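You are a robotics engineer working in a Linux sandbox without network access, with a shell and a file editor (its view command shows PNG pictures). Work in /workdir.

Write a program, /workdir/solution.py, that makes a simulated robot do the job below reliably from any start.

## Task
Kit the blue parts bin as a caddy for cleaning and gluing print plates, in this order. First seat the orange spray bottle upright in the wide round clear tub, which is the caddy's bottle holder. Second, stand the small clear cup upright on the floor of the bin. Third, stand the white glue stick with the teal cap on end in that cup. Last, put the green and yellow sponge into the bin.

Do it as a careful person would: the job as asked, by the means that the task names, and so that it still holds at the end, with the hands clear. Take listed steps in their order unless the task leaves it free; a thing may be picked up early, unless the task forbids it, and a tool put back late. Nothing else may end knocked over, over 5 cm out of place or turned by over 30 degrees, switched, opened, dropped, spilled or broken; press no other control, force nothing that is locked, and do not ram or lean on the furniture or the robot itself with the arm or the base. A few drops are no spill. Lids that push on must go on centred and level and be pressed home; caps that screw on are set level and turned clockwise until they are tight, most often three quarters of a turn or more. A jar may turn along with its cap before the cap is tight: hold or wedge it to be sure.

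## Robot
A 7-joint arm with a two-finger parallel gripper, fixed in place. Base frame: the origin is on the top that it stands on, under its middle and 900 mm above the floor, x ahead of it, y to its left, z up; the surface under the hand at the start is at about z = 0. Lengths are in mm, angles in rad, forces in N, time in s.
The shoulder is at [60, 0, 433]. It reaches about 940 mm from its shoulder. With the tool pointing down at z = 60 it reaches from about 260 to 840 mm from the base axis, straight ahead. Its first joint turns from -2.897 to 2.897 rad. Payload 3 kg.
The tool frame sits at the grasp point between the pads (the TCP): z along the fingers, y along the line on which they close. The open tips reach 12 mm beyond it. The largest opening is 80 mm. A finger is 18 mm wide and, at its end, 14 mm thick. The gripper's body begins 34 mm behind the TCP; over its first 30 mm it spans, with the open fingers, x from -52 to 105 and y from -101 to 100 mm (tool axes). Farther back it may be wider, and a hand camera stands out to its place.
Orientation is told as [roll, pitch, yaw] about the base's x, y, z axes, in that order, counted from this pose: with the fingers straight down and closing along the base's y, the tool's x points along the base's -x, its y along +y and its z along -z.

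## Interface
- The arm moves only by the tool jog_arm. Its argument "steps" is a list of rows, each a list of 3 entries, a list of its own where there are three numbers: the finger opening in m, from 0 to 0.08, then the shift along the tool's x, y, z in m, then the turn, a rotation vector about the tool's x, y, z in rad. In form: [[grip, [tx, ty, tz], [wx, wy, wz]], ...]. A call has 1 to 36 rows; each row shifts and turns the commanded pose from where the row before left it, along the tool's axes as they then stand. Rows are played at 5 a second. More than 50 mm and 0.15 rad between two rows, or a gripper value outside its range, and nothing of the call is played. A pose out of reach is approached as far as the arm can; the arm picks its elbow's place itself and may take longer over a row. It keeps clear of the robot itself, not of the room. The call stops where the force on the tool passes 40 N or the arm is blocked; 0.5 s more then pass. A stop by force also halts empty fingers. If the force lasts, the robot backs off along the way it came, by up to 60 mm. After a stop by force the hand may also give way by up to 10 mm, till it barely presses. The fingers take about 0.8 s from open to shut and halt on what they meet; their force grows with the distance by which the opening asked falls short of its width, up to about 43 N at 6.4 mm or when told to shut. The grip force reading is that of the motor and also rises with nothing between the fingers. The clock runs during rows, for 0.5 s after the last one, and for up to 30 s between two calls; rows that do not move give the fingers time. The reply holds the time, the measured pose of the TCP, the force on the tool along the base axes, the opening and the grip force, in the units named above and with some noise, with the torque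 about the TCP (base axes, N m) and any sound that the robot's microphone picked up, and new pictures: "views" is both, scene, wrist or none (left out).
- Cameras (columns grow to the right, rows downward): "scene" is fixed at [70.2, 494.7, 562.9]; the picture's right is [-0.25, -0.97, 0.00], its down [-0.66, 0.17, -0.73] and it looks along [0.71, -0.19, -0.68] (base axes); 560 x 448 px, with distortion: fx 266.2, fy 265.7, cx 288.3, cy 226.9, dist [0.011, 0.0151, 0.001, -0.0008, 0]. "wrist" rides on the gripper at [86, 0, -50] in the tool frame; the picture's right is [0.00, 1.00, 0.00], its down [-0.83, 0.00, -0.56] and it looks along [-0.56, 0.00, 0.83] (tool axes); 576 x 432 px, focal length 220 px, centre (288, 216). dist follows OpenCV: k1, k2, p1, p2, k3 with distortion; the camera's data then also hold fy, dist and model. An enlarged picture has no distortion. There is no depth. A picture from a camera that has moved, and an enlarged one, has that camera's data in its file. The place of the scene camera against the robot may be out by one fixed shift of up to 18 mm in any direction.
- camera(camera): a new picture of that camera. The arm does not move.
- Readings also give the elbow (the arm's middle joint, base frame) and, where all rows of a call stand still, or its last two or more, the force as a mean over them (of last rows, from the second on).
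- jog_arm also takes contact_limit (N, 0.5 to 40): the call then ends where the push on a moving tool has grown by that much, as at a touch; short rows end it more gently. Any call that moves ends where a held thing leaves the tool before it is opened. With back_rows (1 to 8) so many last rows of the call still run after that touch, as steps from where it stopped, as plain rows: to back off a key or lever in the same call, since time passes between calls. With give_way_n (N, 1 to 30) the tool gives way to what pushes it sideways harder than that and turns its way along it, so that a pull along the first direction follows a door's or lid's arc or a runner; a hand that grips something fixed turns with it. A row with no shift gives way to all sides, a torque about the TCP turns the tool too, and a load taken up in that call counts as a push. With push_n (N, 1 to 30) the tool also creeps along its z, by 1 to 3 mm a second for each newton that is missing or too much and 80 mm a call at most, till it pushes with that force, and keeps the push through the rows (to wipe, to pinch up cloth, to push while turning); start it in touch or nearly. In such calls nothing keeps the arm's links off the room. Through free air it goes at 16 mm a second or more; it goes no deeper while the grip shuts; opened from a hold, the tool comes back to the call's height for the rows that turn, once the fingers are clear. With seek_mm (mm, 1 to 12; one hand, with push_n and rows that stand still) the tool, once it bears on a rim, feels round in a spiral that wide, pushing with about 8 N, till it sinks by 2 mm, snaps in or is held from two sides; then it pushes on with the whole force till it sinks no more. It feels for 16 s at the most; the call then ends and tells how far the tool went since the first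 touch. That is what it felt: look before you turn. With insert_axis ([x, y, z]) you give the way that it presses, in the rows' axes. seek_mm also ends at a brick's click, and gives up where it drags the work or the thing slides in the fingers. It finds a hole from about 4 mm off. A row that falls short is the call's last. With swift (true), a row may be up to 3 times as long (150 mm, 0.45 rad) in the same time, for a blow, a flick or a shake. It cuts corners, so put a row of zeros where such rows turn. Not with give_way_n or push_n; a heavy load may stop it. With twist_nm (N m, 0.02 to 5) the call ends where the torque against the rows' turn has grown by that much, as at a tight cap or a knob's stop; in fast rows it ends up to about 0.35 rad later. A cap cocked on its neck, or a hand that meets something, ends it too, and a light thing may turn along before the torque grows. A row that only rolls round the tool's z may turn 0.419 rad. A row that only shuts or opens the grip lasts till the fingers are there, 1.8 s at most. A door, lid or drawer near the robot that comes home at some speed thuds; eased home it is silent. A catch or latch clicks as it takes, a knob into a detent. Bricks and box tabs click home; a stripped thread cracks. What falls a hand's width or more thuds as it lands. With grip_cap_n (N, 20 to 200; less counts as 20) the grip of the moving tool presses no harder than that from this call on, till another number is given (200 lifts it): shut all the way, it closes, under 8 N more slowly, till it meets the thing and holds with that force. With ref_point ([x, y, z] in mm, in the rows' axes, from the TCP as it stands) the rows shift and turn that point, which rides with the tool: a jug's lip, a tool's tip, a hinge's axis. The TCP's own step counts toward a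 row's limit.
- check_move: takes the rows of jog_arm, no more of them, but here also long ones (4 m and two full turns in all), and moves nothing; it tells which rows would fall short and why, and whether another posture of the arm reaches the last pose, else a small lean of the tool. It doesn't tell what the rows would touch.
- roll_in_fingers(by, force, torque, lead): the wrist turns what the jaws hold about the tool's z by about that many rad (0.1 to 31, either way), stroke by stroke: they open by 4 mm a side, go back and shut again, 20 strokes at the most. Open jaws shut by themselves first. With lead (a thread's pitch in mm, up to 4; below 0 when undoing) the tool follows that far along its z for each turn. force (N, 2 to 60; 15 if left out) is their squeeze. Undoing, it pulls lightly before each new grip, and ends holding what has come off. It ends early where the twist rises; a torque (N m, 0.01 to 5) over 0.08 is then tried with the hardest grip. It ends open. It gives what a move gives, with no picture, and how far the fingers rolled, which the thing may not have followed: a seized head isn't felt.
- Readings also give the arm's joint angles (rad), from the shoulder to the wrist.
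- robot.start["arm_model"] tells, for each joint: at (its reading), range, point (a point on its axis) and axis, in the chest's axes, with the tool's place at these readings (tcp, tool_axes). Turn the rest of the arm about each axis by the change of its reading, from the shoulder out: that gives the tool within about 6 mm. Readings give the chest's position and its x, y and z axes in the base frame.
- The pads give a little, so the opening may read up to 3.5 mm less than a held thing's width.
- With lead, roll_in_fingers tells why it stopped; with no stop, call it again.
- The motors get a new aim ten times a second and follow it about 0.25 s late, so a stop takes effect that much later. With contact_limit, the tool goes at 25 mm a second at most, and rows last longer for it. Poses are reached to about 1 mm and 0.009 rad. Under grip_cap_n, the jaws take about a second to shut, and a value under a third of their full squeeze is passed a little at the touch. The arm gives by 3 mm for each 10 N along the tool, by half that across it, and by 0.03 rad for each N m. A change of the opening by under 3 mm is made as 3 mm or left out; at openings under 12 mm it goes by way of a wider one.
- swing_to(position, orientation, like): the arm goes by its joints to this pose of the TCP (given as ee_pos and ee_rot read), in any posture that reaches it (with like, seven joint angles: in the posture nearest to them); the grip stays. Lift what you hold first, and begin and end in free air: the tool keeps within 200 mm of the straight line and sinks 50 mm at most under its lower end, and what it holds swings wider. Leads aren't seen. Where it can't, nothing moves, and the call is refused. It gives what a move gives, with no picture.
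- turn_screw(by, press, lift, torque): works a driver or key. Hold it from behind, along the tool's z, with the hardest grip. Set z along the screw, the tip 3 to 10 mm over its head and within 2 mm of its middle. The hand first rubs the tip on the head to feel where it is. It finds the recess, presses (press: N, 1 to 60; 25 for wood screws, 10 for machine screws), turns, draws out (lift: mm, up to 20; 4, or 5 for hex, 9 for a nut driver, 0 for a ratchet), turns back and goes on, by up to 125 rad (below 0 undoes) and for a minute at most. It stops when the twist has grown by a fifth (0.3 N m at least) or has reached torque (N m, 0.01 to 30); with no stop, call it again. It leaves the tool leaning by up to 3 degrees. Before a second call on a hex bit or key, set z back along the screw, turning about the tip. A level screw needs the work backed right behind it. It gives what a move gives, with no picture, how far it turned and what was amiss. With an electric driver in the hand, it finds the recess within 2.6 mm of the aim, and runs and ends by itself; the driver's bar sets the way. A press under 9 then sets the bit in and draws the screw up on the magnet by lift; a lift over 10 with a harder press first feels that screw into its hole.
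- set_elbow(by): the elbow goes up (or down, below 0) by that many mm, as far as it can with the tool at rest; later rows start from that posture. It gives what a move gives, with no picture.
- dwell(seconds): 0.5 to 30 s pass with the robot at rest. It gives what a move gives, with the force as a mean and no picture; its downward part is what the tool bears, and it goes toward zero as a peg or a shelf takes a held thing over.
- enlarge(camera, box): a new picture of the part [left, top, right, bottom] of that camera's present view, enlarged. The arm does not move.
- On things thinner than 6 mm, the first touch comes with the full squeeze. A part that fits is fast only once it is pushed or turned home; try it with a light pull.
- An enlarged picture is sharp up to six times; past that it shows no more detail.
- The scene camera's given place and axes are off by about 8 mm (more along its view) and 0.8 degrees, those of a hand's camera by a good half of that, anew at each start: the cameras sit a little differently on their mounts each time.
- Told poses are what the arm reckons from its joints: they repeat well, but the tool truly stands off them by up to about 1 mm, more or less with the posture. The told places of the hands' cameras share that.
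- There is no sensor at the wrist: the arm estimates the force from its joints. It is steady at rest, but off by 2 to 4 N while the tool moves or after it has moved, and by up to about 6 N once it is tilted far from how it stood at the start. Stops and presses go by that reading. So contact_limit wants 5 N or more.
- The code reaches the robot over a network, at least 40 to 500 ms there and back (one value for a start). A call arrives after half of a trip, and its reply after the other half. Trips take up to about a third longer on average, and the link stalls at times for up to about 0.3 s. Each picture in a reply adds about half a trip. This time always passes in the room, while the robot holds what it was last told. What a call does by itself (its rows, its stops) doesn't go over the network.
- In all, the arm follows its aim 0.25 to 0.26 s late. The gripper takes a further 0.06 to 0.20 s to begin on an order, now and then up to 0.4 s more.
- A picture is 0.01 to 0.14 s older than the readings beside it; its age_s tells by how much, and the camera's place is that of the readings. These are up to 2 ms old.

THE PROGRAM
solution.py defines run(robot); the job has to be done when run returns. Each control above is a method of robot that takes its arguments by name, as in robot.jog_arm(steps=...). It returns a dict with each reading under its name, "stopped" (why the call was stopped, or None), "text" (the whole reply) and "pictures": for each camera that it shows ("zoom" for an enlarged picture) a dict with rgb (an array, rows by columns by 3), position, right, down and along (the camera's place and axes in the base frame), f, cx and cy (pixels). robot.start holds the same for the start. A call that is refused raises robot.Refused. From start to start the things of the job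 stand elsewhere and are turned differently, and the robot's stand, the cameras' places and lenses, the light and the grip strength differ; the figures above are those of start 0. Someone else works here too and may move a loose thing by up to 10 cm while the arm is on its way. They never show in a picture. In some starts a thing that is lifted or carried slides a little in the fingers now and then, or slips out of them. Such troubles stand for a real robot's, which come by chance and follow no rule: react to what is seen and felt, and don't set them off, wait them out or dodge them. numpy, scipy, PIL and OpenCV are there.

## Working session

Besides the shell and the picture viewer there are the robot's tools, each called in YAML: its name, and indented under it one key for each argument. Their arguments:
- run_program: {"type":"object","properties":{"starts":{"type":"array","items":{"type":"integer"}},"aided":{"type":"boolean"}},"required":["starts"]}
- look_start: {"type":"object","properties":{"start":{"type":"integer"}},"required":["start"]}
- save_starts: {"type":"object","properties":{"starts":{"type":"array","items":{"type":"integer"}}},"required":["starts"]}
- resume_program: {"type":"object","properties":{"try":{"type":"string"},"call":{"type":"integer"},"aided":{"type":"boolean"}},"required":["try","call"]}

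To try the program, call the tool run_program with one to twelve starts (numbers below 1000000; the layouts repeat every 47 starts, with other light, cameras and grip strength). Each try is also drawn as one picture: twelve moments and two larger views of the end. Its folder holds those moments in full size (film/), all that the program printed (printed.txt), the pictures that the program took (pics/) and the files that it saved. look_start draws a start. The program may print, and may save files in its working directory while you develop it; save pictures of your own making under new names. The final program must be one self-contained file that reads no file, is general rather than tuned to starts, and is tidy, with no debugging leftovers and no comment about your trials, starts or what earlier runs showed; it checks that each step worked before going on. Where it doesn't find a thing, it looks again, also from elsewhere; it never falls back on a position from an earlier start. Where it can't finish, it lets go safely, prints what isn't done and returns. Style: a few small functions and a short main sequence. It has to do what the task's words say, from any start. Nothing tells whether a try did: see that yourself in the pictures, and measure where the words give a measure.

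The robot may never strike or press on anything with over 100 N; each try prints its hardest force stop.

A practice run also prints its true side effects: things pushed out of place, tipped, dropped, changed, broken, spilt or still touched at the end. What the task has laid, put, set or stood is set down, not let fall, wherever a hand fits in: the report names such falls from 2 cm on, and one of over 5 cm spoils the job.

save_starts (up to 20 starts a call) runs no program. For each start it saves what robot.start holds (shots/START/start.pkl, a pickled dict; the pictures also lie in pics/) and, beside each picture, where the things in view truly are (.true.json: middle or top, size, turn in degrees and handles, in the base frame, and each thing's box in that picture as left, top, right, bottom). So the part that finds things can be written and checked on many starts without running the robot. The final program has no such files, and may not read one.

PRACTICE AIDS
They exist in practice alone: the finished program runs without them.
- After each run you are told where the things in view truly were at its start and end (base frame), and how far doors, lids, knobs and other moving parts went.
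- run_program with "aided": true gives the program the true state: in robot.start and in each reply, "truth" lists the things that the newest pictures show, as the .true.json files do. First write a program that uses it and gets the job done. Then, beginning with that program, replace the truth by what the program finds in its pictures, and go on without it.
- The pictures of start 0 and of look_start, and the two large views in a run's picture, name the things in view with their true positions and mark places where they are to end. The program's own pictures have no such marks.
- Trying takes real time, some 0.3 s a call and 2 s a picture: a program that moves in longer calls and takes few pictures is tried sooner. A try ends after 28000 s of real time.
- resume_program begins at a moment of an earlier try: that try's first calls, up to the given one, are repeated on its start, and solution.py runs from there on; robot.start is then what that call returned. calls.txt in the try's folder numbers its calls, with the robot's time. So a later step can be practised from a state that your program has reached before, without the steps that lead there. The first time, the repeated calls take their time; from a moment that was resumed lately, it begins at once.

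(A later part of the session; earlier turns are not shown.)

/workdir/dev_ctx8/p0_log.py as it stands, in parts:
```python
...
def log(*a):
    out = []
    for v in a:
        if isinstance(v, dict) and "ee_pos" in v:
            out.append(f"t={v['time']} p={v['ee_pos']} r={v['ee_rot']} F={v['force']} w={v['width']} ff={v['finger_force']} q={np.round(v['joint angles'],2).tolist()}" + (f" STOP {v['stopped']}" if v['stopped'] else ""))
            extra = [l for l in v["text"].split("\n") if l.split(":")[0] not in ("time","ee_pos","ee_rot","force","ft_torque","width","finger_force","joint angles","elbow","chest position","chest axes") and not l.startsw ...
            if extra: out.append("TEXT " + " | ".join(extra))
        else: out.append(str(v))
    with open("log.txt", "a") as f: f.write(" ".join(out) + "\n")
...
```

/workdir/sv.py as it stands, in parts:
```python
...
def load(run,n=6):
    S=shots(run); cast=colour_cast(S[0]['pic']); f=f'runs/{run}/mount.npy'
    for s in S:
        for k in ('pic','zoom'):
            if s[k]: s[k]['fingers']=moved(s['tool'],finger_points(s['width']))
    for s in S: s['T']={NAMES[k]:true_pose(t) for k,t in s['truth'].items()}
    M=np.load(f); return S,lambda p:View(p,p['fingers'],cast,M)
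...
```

run_program:
  starts: [1111,1066,1067,1068,1069,1070,1071,1072]

```text
start 1111: the program ran to its end; ended at 903 s after 371 calls; force stops 0; side effects: none; picture: runs/057_start1111/film.png
truly, at the start (base frame, mm): alcohol spray bottle middle [598.0, 698.0, 112.0], turned 178.0 degrees; sample tub middle [778.0, 354.0, 45.0], turned -135.0 degrees; rinsing cup middle [462.0, 434.0, 43.0], turned 27.0 degrees; sample bin top [813.0, 389.0, 4.0], turned -45.0 degrees; glue stick middle [282.0, 158.0, 49.0], turned 139.0 degrees; sponge middle [595.0, 392.0, 16.0]; parts bin middle [813.0, 389.0, 63.0], turned -45.0 degrees; kitchen scale middle [470.0, 81.0, 9.0], turned -135.0 degrees; kitchen scale tare button middle [371.0, 103.0, 19.0], slid to -0.0 (shut 0.0, open 2.0); squirrel figurine middle [611.0, 119.0, 28.0], turned 175.0 degrees; plastic scraper middle [521.0, 203.0, 6.0], turned -135.0 degrees; cracked print middle [370.0, 2.0, 14.0], turned -155.0 degrees; cracked print middle [314.0, 58.0, 17.0], turned -120.0 degrees; filament spool middle [556.0, -287.0, 563.0], turned -135.0 degrees; sanding block middle [566.0, 255.0, 15.0], turned -47.0 degrees; toy sailboat middle [425.0, -51.0, 24.0], turned -125.0 degrees
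truly, at the end (base frame, mm): alcohol spray bottle middle [807.0, 385.0, 120.0], turned -168.0 degrees; sample tub middle [800.0, 379.0, 45.0], turned -127.0 degrees; rinsing cup middle [699.0, 345.0, 47.0], turned 15.0 degrees; sample bin top [772.0, 364.0, 4.0], turned -48.0 degrees; glue stick middle [282.0, 158.0, 49.0], turned 139.0 degrees; sponge middle [595.0, 392.0, 16.0]; parts bin middle [772.0, 364.0, 63.0], turned -48.0 degrees; small spray bottle trigger middle [837.0, 391.0, 188.0], turned to -0.0 degrees (shut 0.0, open 20.0); fox figurine middle [705.0, 468.0, 25.0], turned -145.0 degrees; chick figurine middle [673.0, 430.0, 20.0], turned -105.0 degrees; penguin figurine middle [748.0, 509.0, 27.0], turned -115.0 degrees; gnome figurine middle [790.0, 547.0, 37.0], turned -150.0 degrees; printed box lid middle [679.0, 214.0, 11.0], turned -136.0 degrees; owl figurine middle [825.0, 588.0, 30.0], turned -125.0 degrees; scrap tin middle [803.0, 173.0, 30.0], turned -135.0 degrees; sanding block middle [566.0, 255.0, 15.0], turned -47.0 degrees
truly, parts that move: kitchen scale tare button slides from 0 (shut) to 2 (open) mm: -0 at the start, -0 to -0 on the way, -0 at the end; green gear turns from 0 (shut) to 360 (open) degrees: -0 at the start, -0 to -0 on the way, -0 at the end; green gear turns from 0 (shut) to 360 (open) degrees: -0 at the start, -0 to -0 on the way, -0 at the end; green sun gear turns from 0 (shut) to 360 (open) degrees: 0 at the start, 0 to 0 on the way, 0 at the end; green gear turns from 0 (shut) to 360 (open) degrees: -0 at the start, -0 to -0 on the way, -0 at the end; green gear turns from 0 (shut) to 360 (open) degrees: -0 at the start, -0 to -0 on the way, -0 at the end; small spray bottle trigger turns from 0 (shut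) to 20 (open) degrees: -0 at the start, -0 to -0 on the way, -0 at the end; green gear turns from 0 (shut) to 360 (open) degrees: -0 at the start, -0 to -0 on the way, -0 at the end
Stopped: the cup did not get to its place
Not done: stand the cup in the bin
Not done: stand the glue stick in the cup
Not done: put the sponge into the bin

start 1066: the program ran to its end; ended at 580 s after 248 calls; force stops 0; side effects: none; picture: runs/057_start1066/film.png
truly, at the start (base frame, mm): alcohol spray bottle middle [302.0, 274.0, 112.0], turned 165.0 degrees; sample tub middle [601.0, 177.0, 45.0], turned -135.0 degrees; rinsing cup middle [467.0, 554.0, 43.0], turned 27.0 degrees; sample bin top [636.0, 212.0, 4.0], turned -45.0 degrees; glue stick middle [404.0, 236.0, 49.0], turned -77.0 degrees; sponge middle [453.0, 170.0, 16.0]; parts bin middle [636.0, 212.0, 63.0], turned -45.0 degrees; small spray bottle trigger middle [332.0, 266.0, 180.0], turned to -0.0 degrees (shut 0.0, open 20.0); filament spool middle [704.0, -138.0, 563.0], turned -135.0 degrees; printed box lid middle [516.0, 50.0, 11.0], turned -135.0 degrees; sanding block middle [389.0, 78.0, 15.0], turned -47.0 degrees; chick figurine middle [496.0, 253.0, 20.0], turned -105.0 degrees; squirrel figurine middle [435.0, -58.0, 28.0], turned 175.0 degrees
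truly, at the end (base frame, mm): alcohol spray bottle middle [601.0, 165.0, 120.0], turned 120.0 degrees; sample tub middle [601.0, 177.0, 45.0], turned -135.0 degrees; rinsing cup middle [664.0, 280.0, 47.0], turned -4.0 degrees; sample bin top [636.0, 212.0, 4.0], turned -45.0 degrees; glue stick middle [670.0, 275.0, 57.0], turned -53.0 degrees; sponge middle [685.0, 223.0, 52.0]; parts bin middle [636.0, 212.0, 63.0], turned -45.0 degrees; small spray bottle trigger middle [616.0, 138.0, 188.0], turned to -0.0 degrees (shut 0.0, open 20.0); penguin figurine middle [571.0, 332.0, 27.0], turned -115.0 degrees; gnome figurine middle [613.0, 370.0, 37.0], turned -150.0 degrees; fox figurine middle [528.0, 291.0, 25.0], turned -145.0 degrees; chick figurine middle [496.0, 253.0, 20.0], turned -105.0 degrees; owl figurine middle [649.0, 411.0, 30.0], turned -125.0 degrees; printed box lid middle [516.0, 50.0, 11.0], turned -135.0 degrees; print offcut middle [617.0, 14.0, 9.0], turned -135.0 degrees; scrap tin middle [626.0, -3.0, 30.0], turned -135.0 degrees
truly, parts that move: small spray bottle trigger turns from 0 (shut) to 20 (open) degrees: -0 at the start, -0 to -0 on the way, -0 at the end

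start 1067: the program ran to its end; ended at 496 s after 227 calls; force stops 0; side effects: none; picture: runs/057_start1067/film.png
truly, at the start (base frame, mm): alcohol spray bottle middle [297.0, 178.0, 112.0], turned -90.0 degrees; sample tub middle [636.0, 212.0, 45.0], turned -135.0 degrees; rinsing cup middle [525.0, 414.0, 43.0], turned -139.0 degrees; glue stick middle [314.0, 373.0, 49.0], turned 154.0 degrees; sponge middle [432.0, 254.0, 16.0]; parts bin middle [672.0, 248.0, 63.0], turned -45.0 degrees; small spray bottle trigger middle [297.0, 209.0, 180.0], turned to -0.0 degrees (shut 0.0, open 20.0)
truly, at the end (base frame, mm): alcohol spray bottle middle [631.0, 218.0, 120.0], turned -75.0 degrees; sample tub middle [636.0, 212.0, 45.0], turned -135.0 degrees; rinsing cup middle [700.0, 314.0, 47.0], turned -128.0 degrees; sample bin top [672.0, 248.0, 4.0], turned -45.0 degrees; glue stick middle [700.0, 314.0, 57.0], turned -173.0 degrees; sponge middle [723.0, 255.0, 52.0]; parts bin middle [672.0, 248.0, 63.0], turned -45.0 degrees; small spray bottle trigger middle [624.0, 248.0, 188.0], turned to -0.0 degrees (shut 0.0, open 20.0); penguin figurine middle [606.0, 368.0, 27.0], turned -115.0 degrees; gnome figurine middle [648.0, 405.0, 37.0], turned -150.0 degrees; fox figurine middle [563.0, 327.0, 25.0], turned -145.0 degrees; chick figurine middle [532.0, 289.0, 20.0], turned -105.0 degrees; owl figurine middle [684.0, 446.0, 30.0], turned -125.0 degrees; printed box lid middle [552.0, 85.0, 11.0], turned -135.0 degrees; scrap tin middle [661.0, 32.0, 30.0], turned -135.0 degrees; sanding block middle [424.0, 113.0, 15.0], turned -47.0 degrees
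truly, parts that move: small spray bottle trigger turns from 0 (shut) to 20 (open) degrees: -0 at the start, -0 to -0 on the way, -0 at the end; kitchen scale tare button slides from 0 (shut) to 2 (open) mm: -0 at the start, -0 to -0 on the way, -0 at the end

start 1068: the program ran to its end; ended at 647 s after 256 calls; force stops 0; side effects: none; picture: runs/057_start1068/film.png
truly, at the start (base frame, mm): alcohol spray bottle middle [396.0, 415.0, 112.0], turned -123.0 degrees; sample tub middle [672.0, 247.0, 45.0], turned -135.0 degrees; rinsing cup middle [619.0, 504.0, 43.0], turned -149.0 degrees; sample bin top [707.0, 283.0, 4.0], turned -45.0 degrees; glue stick middle [323.0, 354.0, 49.0], turned 45.0 degrees; sponge middle [441.0, 316.0, 16.0]; parts bin middle [707.0, 283.0, 63.0], turned -45.0 degrees; squirrel figurine middle [505.0, 13.0, 28.0], turned 175.0 degrees; sanding block middle [460.0, 148.0, 15.0], turned -47.0 degrees; plastic scraper middle [415.0, 97.0, 6.0], turned -135.0 degrees; printed box lid middle [587.0, 120.0, 11.0], turned -135.0 degrees; kitchen scale middle [364.0, -25.0, 9.0], turned -135.0 degrees; small spray bottle trigger middle [412.0, 441.0, 180.0], turned to -0.0 degrees (shut 0.0, open 20.0); filament spool middle [775.0, -68.0, 563.0], turned -135.0 degrees; scrap tin middle [697.0, 67.0, 30.0], turned -135.0 degrees; kitchen scale tare button middle [264.0, -3.0, 19.0], slid to -0.0 (shut 0.0, open 2.0)
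truly, at the end (base frame, mm): alcohol spray bottle middle [674.0, 231.0, 120.0], turned 120.0 degrees; sample tub middle [672.0, 245.0, 45.0], turned -135.0 degrees; rinsing cup middle [734.0, 349.0, 47.0], turned -155.0 degrees; sample bin top [707.0, 283.0, 4.0], turned -45.0 degrees; glue stick middle [732.0, 356.0, 57.0], turned 64.0 degrees; sponge middle [761.0, 292.0, 52.0]; parts bin middle [707.0, 283.0, 63.0], turned -45.0 degrees; small spray bottle trigger middle [689.0, 205.0, 188.0], turned to -0.0 degrees (shut 0.0, open 20.0); penguin figurine middle [642.0, 403.0, 27.0], turned -115.0 degrees; fox figurine middle [599.0, 362.0, 25.0], turned -145.0 degrees; gnome figurine middle [684.0, 440.0, 37.0], turned -150.0 degrees; chick figurine middle [567.0, 324.0, 20.0], turned -105.0 degrees; owl figurine middle [719.0, 482.0, 30.0], turned -125.0 degrees; printed box lid middle [587.0, 120.0, 11.0], turned -135.0 degrees; scrap tin middle [697.0, 67.0, 30.0], turned -135.0 degrees; print offcut middle [706.0, 49.0, 9.0], turned -123.0 degrees
truly, parts that move: small spray bottle trigger turns from 0 (shut) to 20 (open) degrees: -0 at the start, -0 to -0 on the way, -0 at the end; kitchen scale tare button slides from 0 (shut) to 2 (open) mm: -0 at the start, -0 to -0 on the way, -0 at the end

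start 1069: the program ran to its end; ended at 547 s after 258 calls; force stops 0; side effects: none; picture: runs/057_start1069/film.png
truly, at the start (base frame, mm): alcohol spray bottle middle [478.0, 465.0, 112.0], turned -87.0 degrees; sample tub middle [707.0, 283.0, 45.0], turned -135.0 degrees; rinsing cup middle [698.0, 586.0, 43.0], turned 131.0 degrees; glue stick middle [317.0, 163.0, 49.0], turned -64.0 degrees; sponge middle [559.0, 276.0, 16.0]; parts bin middle [742.0, 318.0, 63.0], turned -45.0 degrees; small spray bottle trigger middle [477.0, 495.0, 180.0], turned to -0.0 degrees (shut 0.0, open 20.0)
truly, at the end (base frame, mm): alcohol spray bottle middle [701.0, 287.0, 120.0], turned -75.0 degrees; sample tub middle [707.0, 283.0, 45.0], turned -135.0 degrees; rinsing cup middle [771.0, 386.0, 47.0], turned -88.0 degrees; sample bin top [742.0, 318.0, 4.0], turned -45.0 degrees; glue stick middle [770.0, 384.0, 57.0], turned 120.0 degrees; sponge middle [801.0, 333.0, 52.0]; parts bin middle [742.0, 318.0, 63.0], turned -45.0 degrees; small spray bottle trigger middle [693.0, 316.0, 188.0], turned to -0.0 degrees (shut 0.0, open 20.0); penguin figurine middle [677.0, 438.0, 27.0], turned -115.0 degrees; fox figurine middle [634.0, 397.0, 25.0], turned -145.0 degrees; gnome figurine middle [719.0, 476.0, 37.0], turned -150.0 degrees; chick figurine middle [602.0, 359.0, 20.0], turned -105.0 degrees; owl figurine middle [755.0, 517.0, 30.0], turned -125.0 degrees; printed box lid middle [622.0, 156.0, 11.0], turned -135.0 degrees; scrap tin middle [732.0, 103.0, 30.0], turned -135.0 degrees; print offcut middle [741.0, 85.0, 9.0], turned -123.0 degrees
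truly, parts that move: small spray bottle trigger turns from 0 (shut) to 20 (open) degrees: -0 at the start, -0 to -0 on the way, -0 at the end; kitchen scale tare button slides from 0 (shut) to 2 (open) mm: -0 at the start, -0 to -0 on the way, -0 at the end

start 1070: the program ran to its end; ended at 638 s after 301 calls; force stops 0; side effects: none; picture: runs/057_start1070/film.png
truly, at the start (base frame, mm): alcohol spray bottle middle [428.0, 490.0, 112.0], turned -151.0 degrees; sample tub middle [672.0, 248.0, 45.0], turned -135.0 degrees; rinsing cup middle [599.0, 567.0, 43.0], turned -120.0 degrees; sample bin top [707.0, 283.0, 4.0], turned -45.0 degrees; glue stick middle [479.0, 396.0, 49.0], turned -119.0 degrees; sponge middle [308.0, 233.0, 16.0]; parts bin middle [707.0, 283.0, 63.0], turned -45.0 degrees; small spray bottle trigger middle [455.0, 505.0, 180.0], turned to -0.0 degrees (shut 0.0, open 20.0); sanding block middle [460.0, 149.0, 15.0], turned -47.0 degrees; plastic scraper middle [415.0, 97.0, 6.0], turned -135.0 degrees; chick figurine middle [567.0, 324.0, 20.0], turned -105.0 degrees; printed box lid middle [587.0, 120.0, 11.0], turned -135.0 degrees; squirrel figurine middle [505.0, 13.0, 28.0], turned 175.0 degrees; fox figurine middle [599.0, 362.0, 25.0], turned -145.0 degrees; kitchen scale tare button middle [264.0, -3.0, 19.0], slid to -0.0 (shut 0.0, open 2.0); kitchen scale middle [364.0, -25.0, 9.0], turned -135.0 degrees
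truly, at the end (base frame, mm): alcohol spray bottle middle [672.0, 237.0, 120.0], turned 120.0 degrees; sample tub middle [672.0, 248.0, 45.0], turned -135.0 degrees; rinsing cup middle [733.0, 354.0, 47.0], turned 171.0 degrees; sample bin top [707.0, 283.0, 4.0], turned -45.0 degrees; glue stick middle [730.0, 354.0, 57.0], turned -110.0 degrees; sponge middle [756.0, 295.0, 52.0]; parts bin middle [707.0, 283.0, 63.0], turned -45.0 degrees; small spray bottle trigger middle [688.0, 211.0, 188.0], turned to -0.0 degrees (shut 0.0, open 20.0); penguin figurine middle [642.0, 403.0, 27.0], turned -115.0 degrees; gnome figurine middle [683.0, 441.0, 37.0], turned -150.0 degrees; fox figurine middle [599.0, 362.0, 25.0], turned -145.0 degrees; chick figurine middle [567.0, 324.0, 20.0], turned -105.0 degrees; owl figurine middle [719.0, 482.0, 30.0], turned -125.0 degrees; printed box lid middle [587.0, 120.0, 11.0], turned -135.0 degrees; scrap tin middle [696.0, 67.0, 30.0], turned -135.0 degrees; sanding block middle [460.0, 149.0, 15.0], turned -47.0 degrees
truly, parts that move: small spray bottle trigger turns from 0 (shut) to 20 (open) degrees: -0 at the start, -0 to -0 on the way, -0 at the end; kitchen scale tare button slides from 0 (shut) to 2 (open) mm: -0 at the start, -0 to -0 on the way, -0 at the end

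start 1071: the program ran to its end; ended at 545 s after 252 calls; force stops 0; side effects: none; picture: runs/057_start1071/film.png
truly, at the start (base frame, mm): alcohol spray bottle middle [524.0, -18.0, 112.0], turned 30.0 degrees; sample tub middle [650.0, -300.0, 45.0], turned -180.0 degrees; rinsing cup middle [902.0, 50.0, 43.0], turned -41.0 degrees; sample bin top [700.0, -300.0, 4.0], turned -90.0 degrees; glue stick middle [265.0, 1.0, 49.0], turned -57.0 degrees; sponge middle [540.0, -200.0, 16.0]; parts bin middle [700.0, -300.0, 63.0], turned -90.0 degrees; small spray bottle trigger middle [497.0, -33.0, 180.0], turned to -0.0 degrees (shut 0.0, open 20.0); chick figurine middle [630.0, -172.0, 20.0], turned -150.0 degrees; fox figurine middle [679.0, -167.0, 25.0], turned 170.0 degrees
truly, at the end (base frame, mm): alcohol spray bottle middle [644.0, -303.0, 120.0], turned 63.0 degrees; sample tub middle [650.0, -300.0, 45.0], turned -180.0 degrees; rinsing cup middle [766.0, -271.0, 47.0], turned -58.0 degrees; sample bin top [700.0, -300.0, 4.0], turned -90.0 degrees; glue stick middle [767.0, -272.0, 57.0], turned 132.0 degrees; sponge middle [744.0, -326.0, 52.0]; parts bin middle [700.0, -300.0, 63.0], turned -90.0 degrees; small spray bottle trigger middle [630.0, -331.0, 188.0], turned to -0.0 degrees (shut 0.0, open 20.0); penguin figurine middle [739.0, -169.0, 27.0], turned -160.0 degrees; gnome figurine middle [795.0, -172.0, 37.0], turned 165.0 degrees; fox figurine middle [679.0, -167.0, 25.0], turned 170.0 degrees; chick figurine middle [630.0, -172.0, 20.0], turned -150.0 degrees; owl figurine middle [849.0, -168.0, 30.0], turned -170.0 degrees; printed box lid middle [500.0, -330.0, 11.0], turned -180.0 degrees; print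 offcut middle [546.0, -426.0, 9.0], turned -180.0 degrees; scrap tin middle [540.0, -445.0, 30.0], turned -180.0 degrees
truly, parts that move: small spray bottle trigger turns from 0 (shut) to 20 (open) degrees: -0 at the start, -0 to -0 on the way, -0 at the end; kitchen scale tare button slides from 0 (shut) to 2 (open) mm: -0 at the start, -0 to -0 on the way, -0 at the end; green gear turns from 0 (shut) to 360 (open) degrees: -0 at the start, -0 to -0 on the way, -0 at the end; green gear turns from 0 (shut) to 360 (open) degrees: -0 at the start, -0 to -0 on the way, -0 at the end; green gear turns from 0 (shut) to 360 (open) degrees: -0 at the start, -0 to -0 on the way, -0 at the end; green sun gear turns from 0 (shut) to 360 (open) degrees: 0 at the start, 0 to 0 on the way, 0 at the end

start 1072: the program ran to its end; ended at 512 s after 241 calls; force stops 0; side effects: none; picture: runs/057_start1072/film.png
truly, at the start (base frame, mm): alcohol spray bottle middle [293.0, 56.0, 112.0], turned 152.0 degrees; sample tub middle [600.0, -300.0, 45.0], turned -180.0 degrees; rinsing cup middle [644.0, 44.0, 43.0], turned 153.0 degrees; sample bin top [650.0, -300.0, 4.0], turned -90.0 degrees; glue stick middle [270.0, -53.0, 49.0], turned 55.0 degrees; sponge middle [440.0, -42.0, 16.0]; parts bin middle [650.0, -300.0, 63.0], turned -90.0 degrees; small spray bottle trigger middle [321.0, 41.0, 180.0], turned to -0.0 degrees (shut 0.0, open 20.0); sanding block middle [380.0, -220.0, 15.0], turned -92.0 degrees; chick figurine middle [580.0, -172.0, 20.0], turned -150.0 degrees; printed box lid middle [450.0, -330.0, 11.0], turned -180.0 degrees; fox figurine middle [629.0, -167.0, 25.0], turned 170.0 degrees; plastic scraper middle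 [312.0, -225.0, 6.0], turned 180.0 degrees; squirrel figurine middle [316.0, -348.0, 28.0], turned 130.0 degrees; penguin figurine middle [689.0, -169.0, 27.0], turned -160.0 degrees; print offcut middle [496.0, -426.0, 9.0], turned -180.0 degrees
truly, at the end (base frame, mm): alcohol spray bottle middle [595.0, -305.0, 120.0], turned 79.0 degrees; sample tub middle [600.0, -300.0, 45.0], turned -180.0 degrees; rinsing cup middle [717.0, -272.0, 47.0], turned 129.0 degrees; sample bin top [650.0, -300.0, 4.0], turned -90.0 degrees; glue stick middle [721.0, -272.0, 57.0], turned -58.0 degrees; sponge middle [694.0, -327.0, 52.0]; parts bin middle [650.0, -300.0, 63.0], turned -90.0 degrees; small spray bottle trigger middle [590.0, -336.0, 188.0], turned to -0.0 degrees (shut 0.0, open 20.0); penguin figurine middle [689.0, -169.0, 27.0], turned -160.0 degrees; gnome figurine middle [745.0, -172.0, 37.0], turned 165.0 degrees; fox figurine middle [629.0, -167.0, 25.0], turned 170.0 degrees; chick figurine middle [580.0, -172.0, 20.0], turned -150.0 degrees; owl figurine middle [799.0, -168.0, 30.0], turned -170.0 degrees; printed box lid middle [450.0, -330.0, 11.0], turned -180.0 degrees; print offcut middle [496.0, -426.0, 9.0], turned -180.0 degrees; scrap tin middle [490.0, -445.0, 30.0], turned -180.0 degrees
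truly, parts that move: small spray bottle trigger turns from 0 (shut) to 20 (open) degrees: -0 at the start, -0 to -0 on the way, -0 at the end; kitchen scale tare button slides from 0 (shut) to 2 (open) mm: -0 at the start, -0 to -0 on the way, -0 at the end; green sun gear turns from 0 (shut) to 360 (open) degrees: 0 at the start, 0 to 0 on the way, 0 at the end; green planet carrier turns from 0 (shut) to 360 (open) degrees: 0 at the start, 0 to 0 on the way, 0 at the end
```

```bash
cd /workdir; cat > /tmp/mz.py <<'EOF'
import cv2,numpy as np,sys,glob,json
run,lo,hi=sys.argv[1],int(sys.argv[2]),int(sys.argv[3])
W,H,N=(int(a) for a in (sys.argv[4:7] or (320,250,4)))
t=[]
for f in sorted(glob.glob(f'/workdir/runs/{run}/pics/*.png')):
    n=f.split('/')[-1][:-4]
    if not lo<=int(n[:3])<=hi: continue
    j=json.load(open(f[:-4]+'.json'))
    im=cv2.imread(f); s=min((W-2)/im.shape[1],(H-2)/im.shape[0]); im=cv2.resize(im,None,fx=s,fy=s,interpolation=cv2.INTER_AREA)
    o=np.zeros((H,W,3),np.uint8); o[:im.shape[0],:im.shape[1]]=im
    cv2.putText(o,n+' z%d'%j['position'][2],(4,16),0,0.5,(255,255,255),1); t.append(o)
while len(t)%N: t.append(np.zeros((H,W,3),np.uint8))
cv2.imwrite('/tmp/mz.png',np.vstack([np.hstack(t[i:i+N]) for i in range(0,len(t),N)]))
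print(len(t))
EOF
python - <<'EOF'
import json,glob,numpy as np
for f in sorted(glob.glob('/workdir/runs/057_start1111/pics/*.json')):
    j=json.load(open(f)); n=f.split('/')[-1][:-5]
    if int(n[:3])>180: print(n,np.round(j['position']).astype(int),end=' | ')
EOF
python /tmp/mz.py 057_start1111 200 300
```

```text
183_zoom [306 312 375] | 185_zoom [306 314 324] | 190_wrist [306 315 278] | 192_wrist [307 315 321] | 209_zoom [858 360 349] | 213_zoom [740 240 351] | 218_zoom [698 452 350] | 221_zoom [431 345 221] | 223_zoom [420 351 171] | 228_wrist [428 349 128] | 230_wrist [427 349 158] | 241_zoom [697 453 350] | 246_zoom [741 239 350] | 250_zoom [857 361 350] | 257_zoom [593 339 233] | 261_zoom [697 453 351] | 264_zoom [741 238 350] | 269_zoom [857 361 350] | 273_zoom [696 445 224] | 275_zoom [697 442 175] | 279_zoom [858 360 350] | 282_zoom [741 238 350] | 287_zoom [698 453 350] | 294_zoom [728 444 224] | 298_zoom [857 361 350] | 301_zoom [741 239 350] | 305_zoom [698 453 350] | 312_zoom [721 445 224] | 314_zoom [715 442 175] | 318_zoom [857 362 350] | 321_zoom [740 238 351] | 326_zoom [698 453 350] | 332_zoom [715 445 224] | 334_zoom [723 442 174] | 338_zoom [858 360 351] | 342_zoom [741 239 351] | 346_zoom [697 452 350] | 350_zoom [592 338 229] | 352_zoom [592 346 178] | 365_zoom [698 454 350] | 369_zoom [741 239 349] | 373_zoom [857 361 349] | 378_zoom [712 462 224] | 380_zoom [722 459 174] | 384_zoom [855 367 351] | 388_zoom [736 241 350] | 392_zoom [690 456 349] | 400_zoom [762 410 231] | 402_zoom [742 426 182] | 406_zoom [856 367 349] | 410_zoom [735 242 350] | 414_zoom [690 456 350] | 24
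```

View /tmp/mz.png

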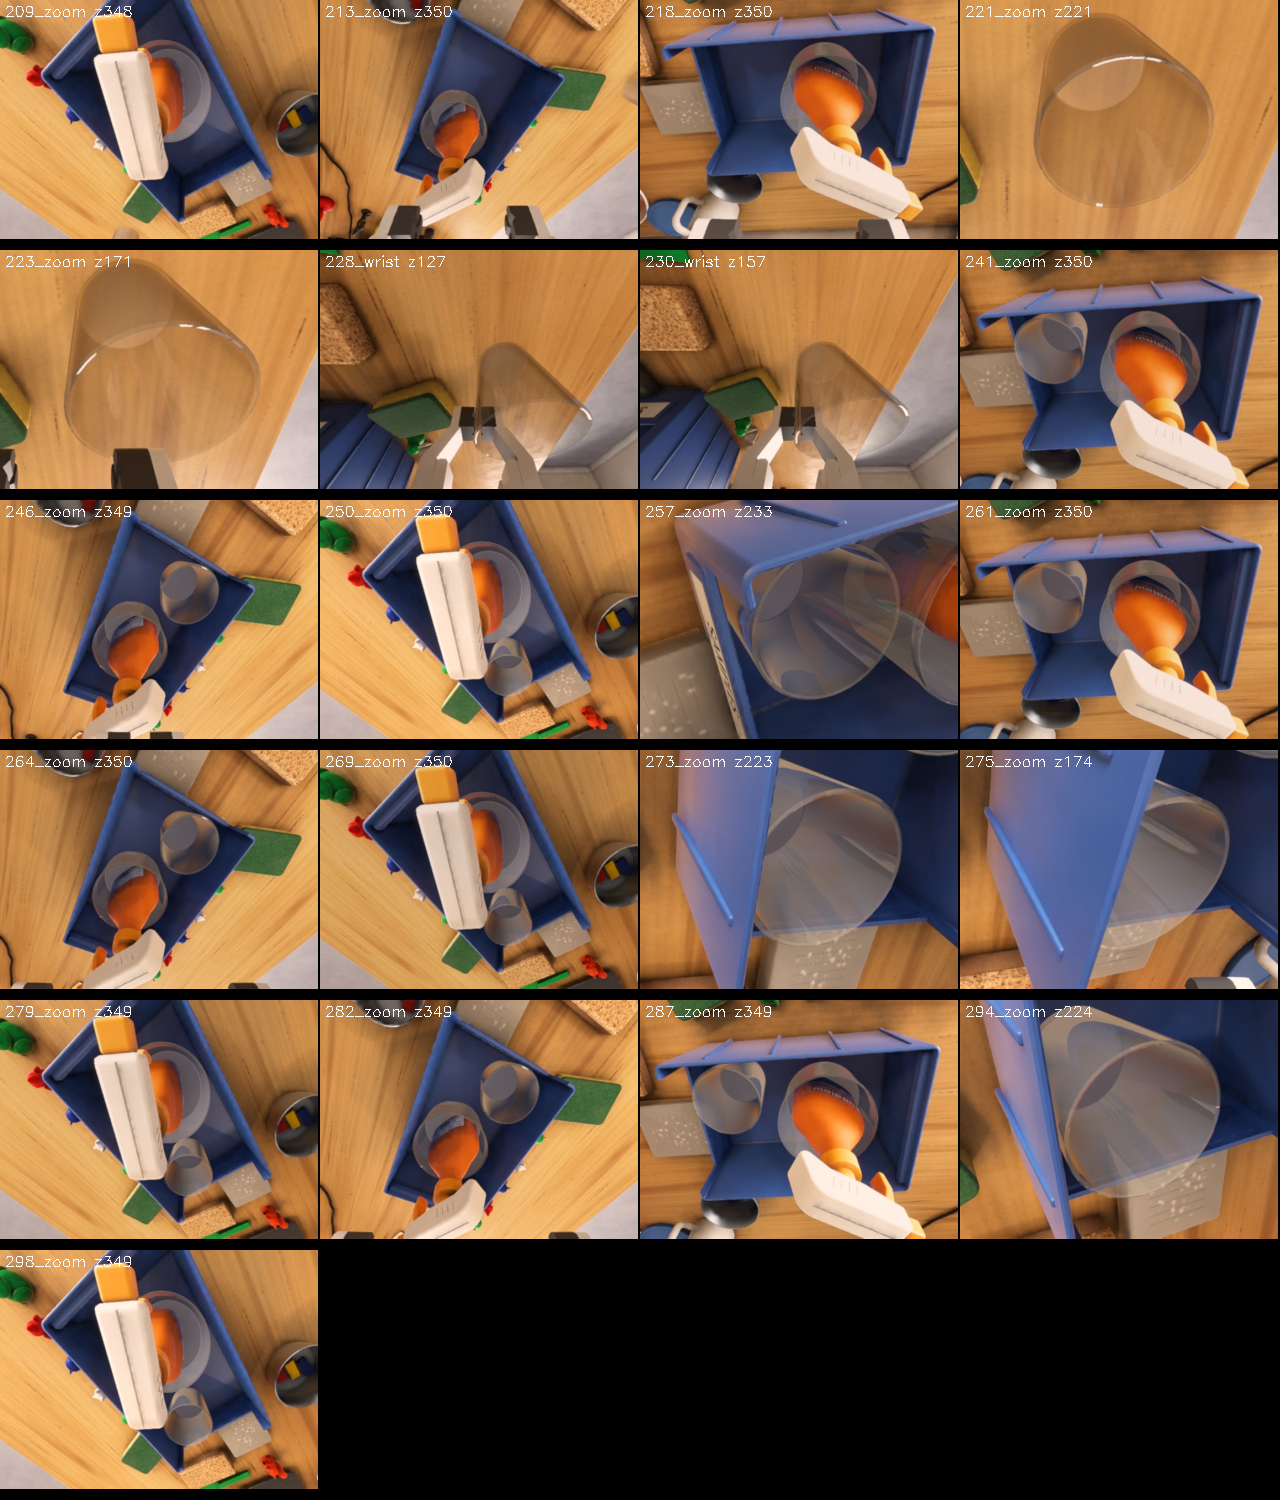

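```bash
cd /workdir && cat dev/p0_log.py; grep -n "log(\|report(\|keep(\|pickle" dev/p3_see.py dev/p4_job.py | cut -c1-200; cat sh.sh; ls *.py; ./build.sh
```

```text
# ---------------------------------------------------------------- DEV
import pickle, time, warnings
warnings.filterwarnings('ignore')
SHOTS = []
def log(*a):
    out = []
    for v in a:
        if isinstance(v, dict) and "ee_pos" in v:
            out.append(f"t={v['time']} p={v['ee_pos']} r={v['ee_rot']} F={v['force']} w={v['width']} ff={v['finger_force']} q={np.round(v['joint angles'],2).tolist()}" + (f" STOP {v['stopped']}" if v['stopped'] else ""))
            extra = [l for l in v["text"].split("\n") if l.split(":")[0] not in ("time","ee_pos","ee_rot","force","ft_torque","width","finger_force","joint angles","elbow","chest position","chest axes") and not l.startswith("joints allow") and "mean" not in l and l != v['stopped']]
            if extra: out.append("TEXT " + " | ".join(extra))
        else: out.append(str(v))
    with open("log.txt", "a") as f: f.write(" ".join(out) + "\n")
def fmt(T):
    return f"{T[:3,3].round(1).tolist()} rpy{Rotation.from_matrix(T[:3,:3]).as_euler('xyz',degrees=True).round(1).tolist()}"


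NAMES={"alcohol spray bottle":BOTTLE,"rinsing cup":CUP,"glue stick":GLUE,"sponge":SPONGE,"parts bin":BIN,"sample tub":TUB}
def true_pose(t):
    thing=NAMES[t["name"]]
    if thing is SPONGE:
        c=np.array(t["corners"]); e=[c[1]-c[0],c[2]-c[1]]; e.sort(key=lambda v:-np.hypot(*v[:2]))
        yaw=np.degrees(np.arctan2(e[0][1],e[0][0]))
        if t["top_z"]-t["centre"][2]>38: return pose(*t["centre"],yaw+90,-90)
        if t["top_z"]-t["centre"][2]>26: return pose(*t["centre"],yaw,0,90)
        return pose(*t["centre"],yaw)
    p=pose(*t["centre"][:2],t["foot_top_z"][0],t["yaw"])
    if thing is BOTTLE: p=p@pose(yaw=180)@pose(x=-7.5)
    return p
TRUTH = {}
class Spy:
    def __init__(s, robot): s.r = robot; s.start = robot.start; s.last = robot.start; s.note(robot.start)
    def note(s, r):
        for t in r.get("truth") or []:
            if t["name"] in NAMES and "centre" in t: TRUTH[t["name"]] = t
    def __getattr__(s, name):
        f = getattr(s.r, name)
        if name == "Refused": return f
        def g(**k):
            r = f(**k); s.note(r)
            for p in (r.get("pictures") or {}).values():
                p = dict(p); p["png"] = cv2.imencode(".jpg" if 0 else ".png", p.pop("rgb"))[1]
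                SHOTS.append(dict(tag=name, pic=p, ee=(s.last["ee_pos"], s.last["ee_rot"]), width=s.last["width"], truth=dict(TRUTH)))
            if "ee_pos" in r: s.last = r
            return r
        return g
def keep(tag, *a): SHOTS.append(dict(tag=tag, data=[{k.name: v for k, v in x.items()} if isinstance(x, dict) else x for x in a]))
def report(tag, thing, place, score, *more):
    t = [t for n, t in TRUTH.items() if NAMES[n] is thing]; e = ""
    if t:
        T = true_pose(t[0]); d = thing.middle(place) - (t[0]["centre"] if (t[0].get("tilt") or 0) > 20 else thing.middle(T))
        e = f"err {d.round(1).tolist()}" + (f" yaw {np.degrees(np.arctan2(*(place[:3,:3] @ T[:3,:3].T)[1::-1,0])):.1f}" if thing.twins is not SPINS else "") + (f" tilt {t[0]['tilt']}" if t[0].get("tilt") else "")
    log("see", f"#{len(SHOTS)}", tag, thing.name, f"{score:.2f}", fmt(place), e, *more)
dev/p3_see.py:68:        log("bin", fmt(self.places[BIN]), fit_score(views, BIN, place[None], 25).round(2))
dev/p3_see.py:90:        keep("mount", self.mount)
dev/p3_see.py:96:            report("survey", thing, self.places[thing], score)
dev/p3_see.py:102:        keep("maps", self.bare, self.clutter, dict(self.places))
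dev/p3_see.py:114:        report("confirm", thing, place, score)
dev/p3_see.py:130:                report("study", other, place, score)
dev/p3_see.py:134:        report("study", thing, place, score)
dev/p3_see.py:140:                report("tilted" if tilting else "near by", thing, *fit)
dev/p3_see.py:169:        report("sag", thing, raised(place, -depths[scores.argmax()]), scores.max(), depths[scores.argmax()])
dev/p3_see.py:188:        log("   spots", [within(self.places[BIN], pose(*spot))[:2].round().tolist() for spot in chosen])
dev/p4_job.py:131:    log("plan", thing.name, "take", take.min().round(1), "leave", leave.min().round(1), "direct", risks.min().round(1), risks.min(1).argmin())
dev/p4_job.py:139:        log("  staged", staged.min().round(1), staged.min(1).argmin(), take[staged.min(1).argmin()].round(1))
dev/p4_job.py:176:        log("GRIP", thing.name, arm.reading["width"], arm.reading["finger_force"])
dev/p4_job.py:201:    log("set down", thing.name, fmt(tool), "short by", short, "room", gaps[[0, -1]].round(1))
dev/p4_job.py:225:        log("SLID", thing.name)
dev/p4_job.py:233:        log("BLOCKED" if blocked else "LOST", thing.name)
dev/p4_job.py:251:        if plan: log("  grasp", fmt(plan.grasp), "goal in bin", fmt(np.linalg.inv(eyes.places[BIN]) @ plan.goal), plan.final)
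dev/p4_job.py:290:        for t, p in eyes.places.items(): log("END", t.name, fmt(np.linalg.inv(eyes.places[BIN]) @ p))
dev/p4_job.py:296:    finally: pickle.dump(SHOTS, open("shots.pkl", "wb"))
#!/bin/bash
# sh.sh RUN...: unusual events only
for r in "$@"; do echo "=== $r"; python - "$r" <<'P'
import sys,re
L=open(f'runs/{sys.argv[1]}/log.txt').read().split('\n'); out=[]
for l in L:
    if l.startswith('plan'):
        w=l.split(); out.append(f"\n {w[1][:4]} t{w[w.index('take')+1]} l{w[w.index('leave')+1]} d{w[w.index('direct')+1]}")
    elif l.startswith('  staged'): out.append('S'+l.split()[1]+l.split()[-1])
    elif l.startswith('GRIP'): out.append('G'+l.split()[-2])
    elif l.startswith('set down'): out.append('short'+re.search(r'short by (\S+)',l)[1])
    elif re.match('SLID|LOST|BLOCKED|   SHORT',l): out.append(l.strip())
    elif 'STOP' in l and not ("'contact_limit': 8" in l and re.search('row [36]: the force',l)): out.append('STOP('+re.search(r'jog (.*?) t=(\S+) p=(\[.*?\])',l).expand(r'\1 t=\2 \3')+l.split('STOP stopped')[1][:40]+')')
    elif 'heard' in l or 'sound' in l: out.append('SOUND '+l.split('TEXT')[-1][:80])
    elif l.startswith('see'):
        m=re.match(r'see (#\d+) (near by|\w+) ([a-z ]+) ([0-9.-]+) \[(.*?)\].*?err \[(.*?)\]',l)
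        if m and m[2] in('survey','confirm','study'):
            e=[float(x) for x in m[6].split(',')]
            if max(map(abs,e))>4.5 or float(m[4])<0.33: out.append(f"[{m[1]} {m[2][:4]} {m[3][:4]} {m[4]} e{e}]")
print(' '.join(out).replace('\n ',' | '))
P
cat runs/$r/printed.txt; done
arr.py
cal.py
col.py
dump.py
ed.py
feas.py
final.py
ld.py
meas.py
mont.py
offplan.py
slides.py
solution.py
sv.py
t1.py
t10.py
t11.py
t12.py
t13.py
t14.py
t15.py
t16.py
t17.py
t18.py
t19.py
t2.py
t20.py
t21.py
t22.py
t23.py
t24.py
t25.py
t26.py
t27.py
t28.py
t29.py
t3.py
t30.py
t31.py
t32.py
t33.py
t34.py
t4.py
t5.py
t6.py
t7.py
t8.py
t9.py
```

run_program:
  starts: [1111]
  aided: true

```text
start 1111: the program ran to its end; ended at 891 s after 371 calls; force stops 0; side effects: none; picture: runs/058_start1111/film.png
truly, at the start (base frame, mm): alcohol spray bottle middle [598.0, 698.0, 112.0], turned 178.0 degrees; sample tub middle [778.0, 354.0, 45.0], turned -135.0 degrees; rinsing cup middle [462.0, 434.0, 43.0], turned 27.0 degrees; sample bin top [813.0, 389.0, 4.0], turned -45.0 degrees; glue stick middle [282.0, 158.0, 49.0], turned 139.0 degrees; sponge middle [595.0, 392.0, 16.0]; parts bin middle [813.0, 389.0, 63.0], turned -45.0 degrees; kitchen scale middle [470.0, 81.0, 9.0], turned -135.0 degrees; kitchen scale tare button middle [371.0, 103.0, 19.0], slid to -0.0 (shut 0.0, open 2.0); squirrel figurine middle [611.0, 119.0, 28.0], turned 175.0 degrees; plastic scraper middle [521.0, 203.0, 6.0], turned -135.0 degrees; cracked print middle [370.0, 2.0, 14.0], turned -155.0 degrees; cracked print middle [314.0, 58.0, 17.0], turned -120.0 degrees; filament spool middle [556.0, -287.0, 563.0], turned -135.0 degrees; sanding block middle [566.0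, 255.0, 15.0], turned -47.0 degrees; toy sailboat middle [425.0, -51.0, 24.0], turned -125.0 degrees
truly, at the end (base frame, mm): alcohol spray bottle middle [813.0, 382.0, 120.0], turned -165.0 degrees; sample tub middle [809.0, 375.0, 45.0], turned -125.0 degrees; rinsing cup middle [710.0, 328.0, 47.0], turned -7.0 degrees; glue stick middle [711.0, 326.0, 57.0], turned 10.0 degrees; sponge middle [761.0, 288.0, 52.0]; parts bin middle [779.0, 360.0, 63.0], turned -45.0 degrees; small spray bottle trigger middle [843.0, 390.0, 188.0], turned to -0.0 degrees (shut 0.0, open 20.0); fox figurine middle [705.0, 468.0, 25.0], turned -145.0 degrees; chick figurine middle [673.0, 430.0, 20.0], turned -105.0 degrees; penguin figurine middle [748.0, 509.0, 27.0], turned -115.0 degrees; gnome figurine middle [790.0, 547.0, 37.0], turned -150.0 degrees; printed box lid middle [682.0, 216.0, 11.0], turned -136.0 degrees; owl figurine middle [825.0, 588.0, 30.0], turned -125.0 degrees; scrap tin middle [803.0, 173.0, 30.0], turned -135.0 degrees; sanding block middle [566.0, 255.0, 15.0], turned -47.0 degrees; print offcut middle [812.0, 156.0, 9.0], turned -123.0 degrees
truly, parts that move: kitchen scale tare button slides from 0 (shut) to 2 (open) mm: -0 at the start, -0 to -0 on the way, -0 at the end; green gear turns from 0 (shut) to 360 (open) degrees: -0 at the start, -0 to -0 on the way, -0 at the end; green gear turns from 0 (shut) to 360 (open) degrees: -0 at the start, -0 to -0 on the way, -0 at the end; green sun gear turns from 0 (shut) to 360 (open) degrees: 0 at the start, 0 to 0 on the way, 0 at the end; green gear turns from 0 (shut) to 360 (open) degrees: -0 at the start, -0 to -0 on the way, -0 at the end; green gear turns from 0 (shut) to 360 (open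) degrees: -0 at the start, -0 to -0 on the way, -0 at the end; small spray bottle trigger turns from 0 (shut) to 20 (open) degrees: -0 at the start, -0 to -0 on the way, -0 at the end; green gear turns from 0 (shut) to 360 (open) degrees: -0 at the start, -0 to -0 on the way, -0 at the end
```

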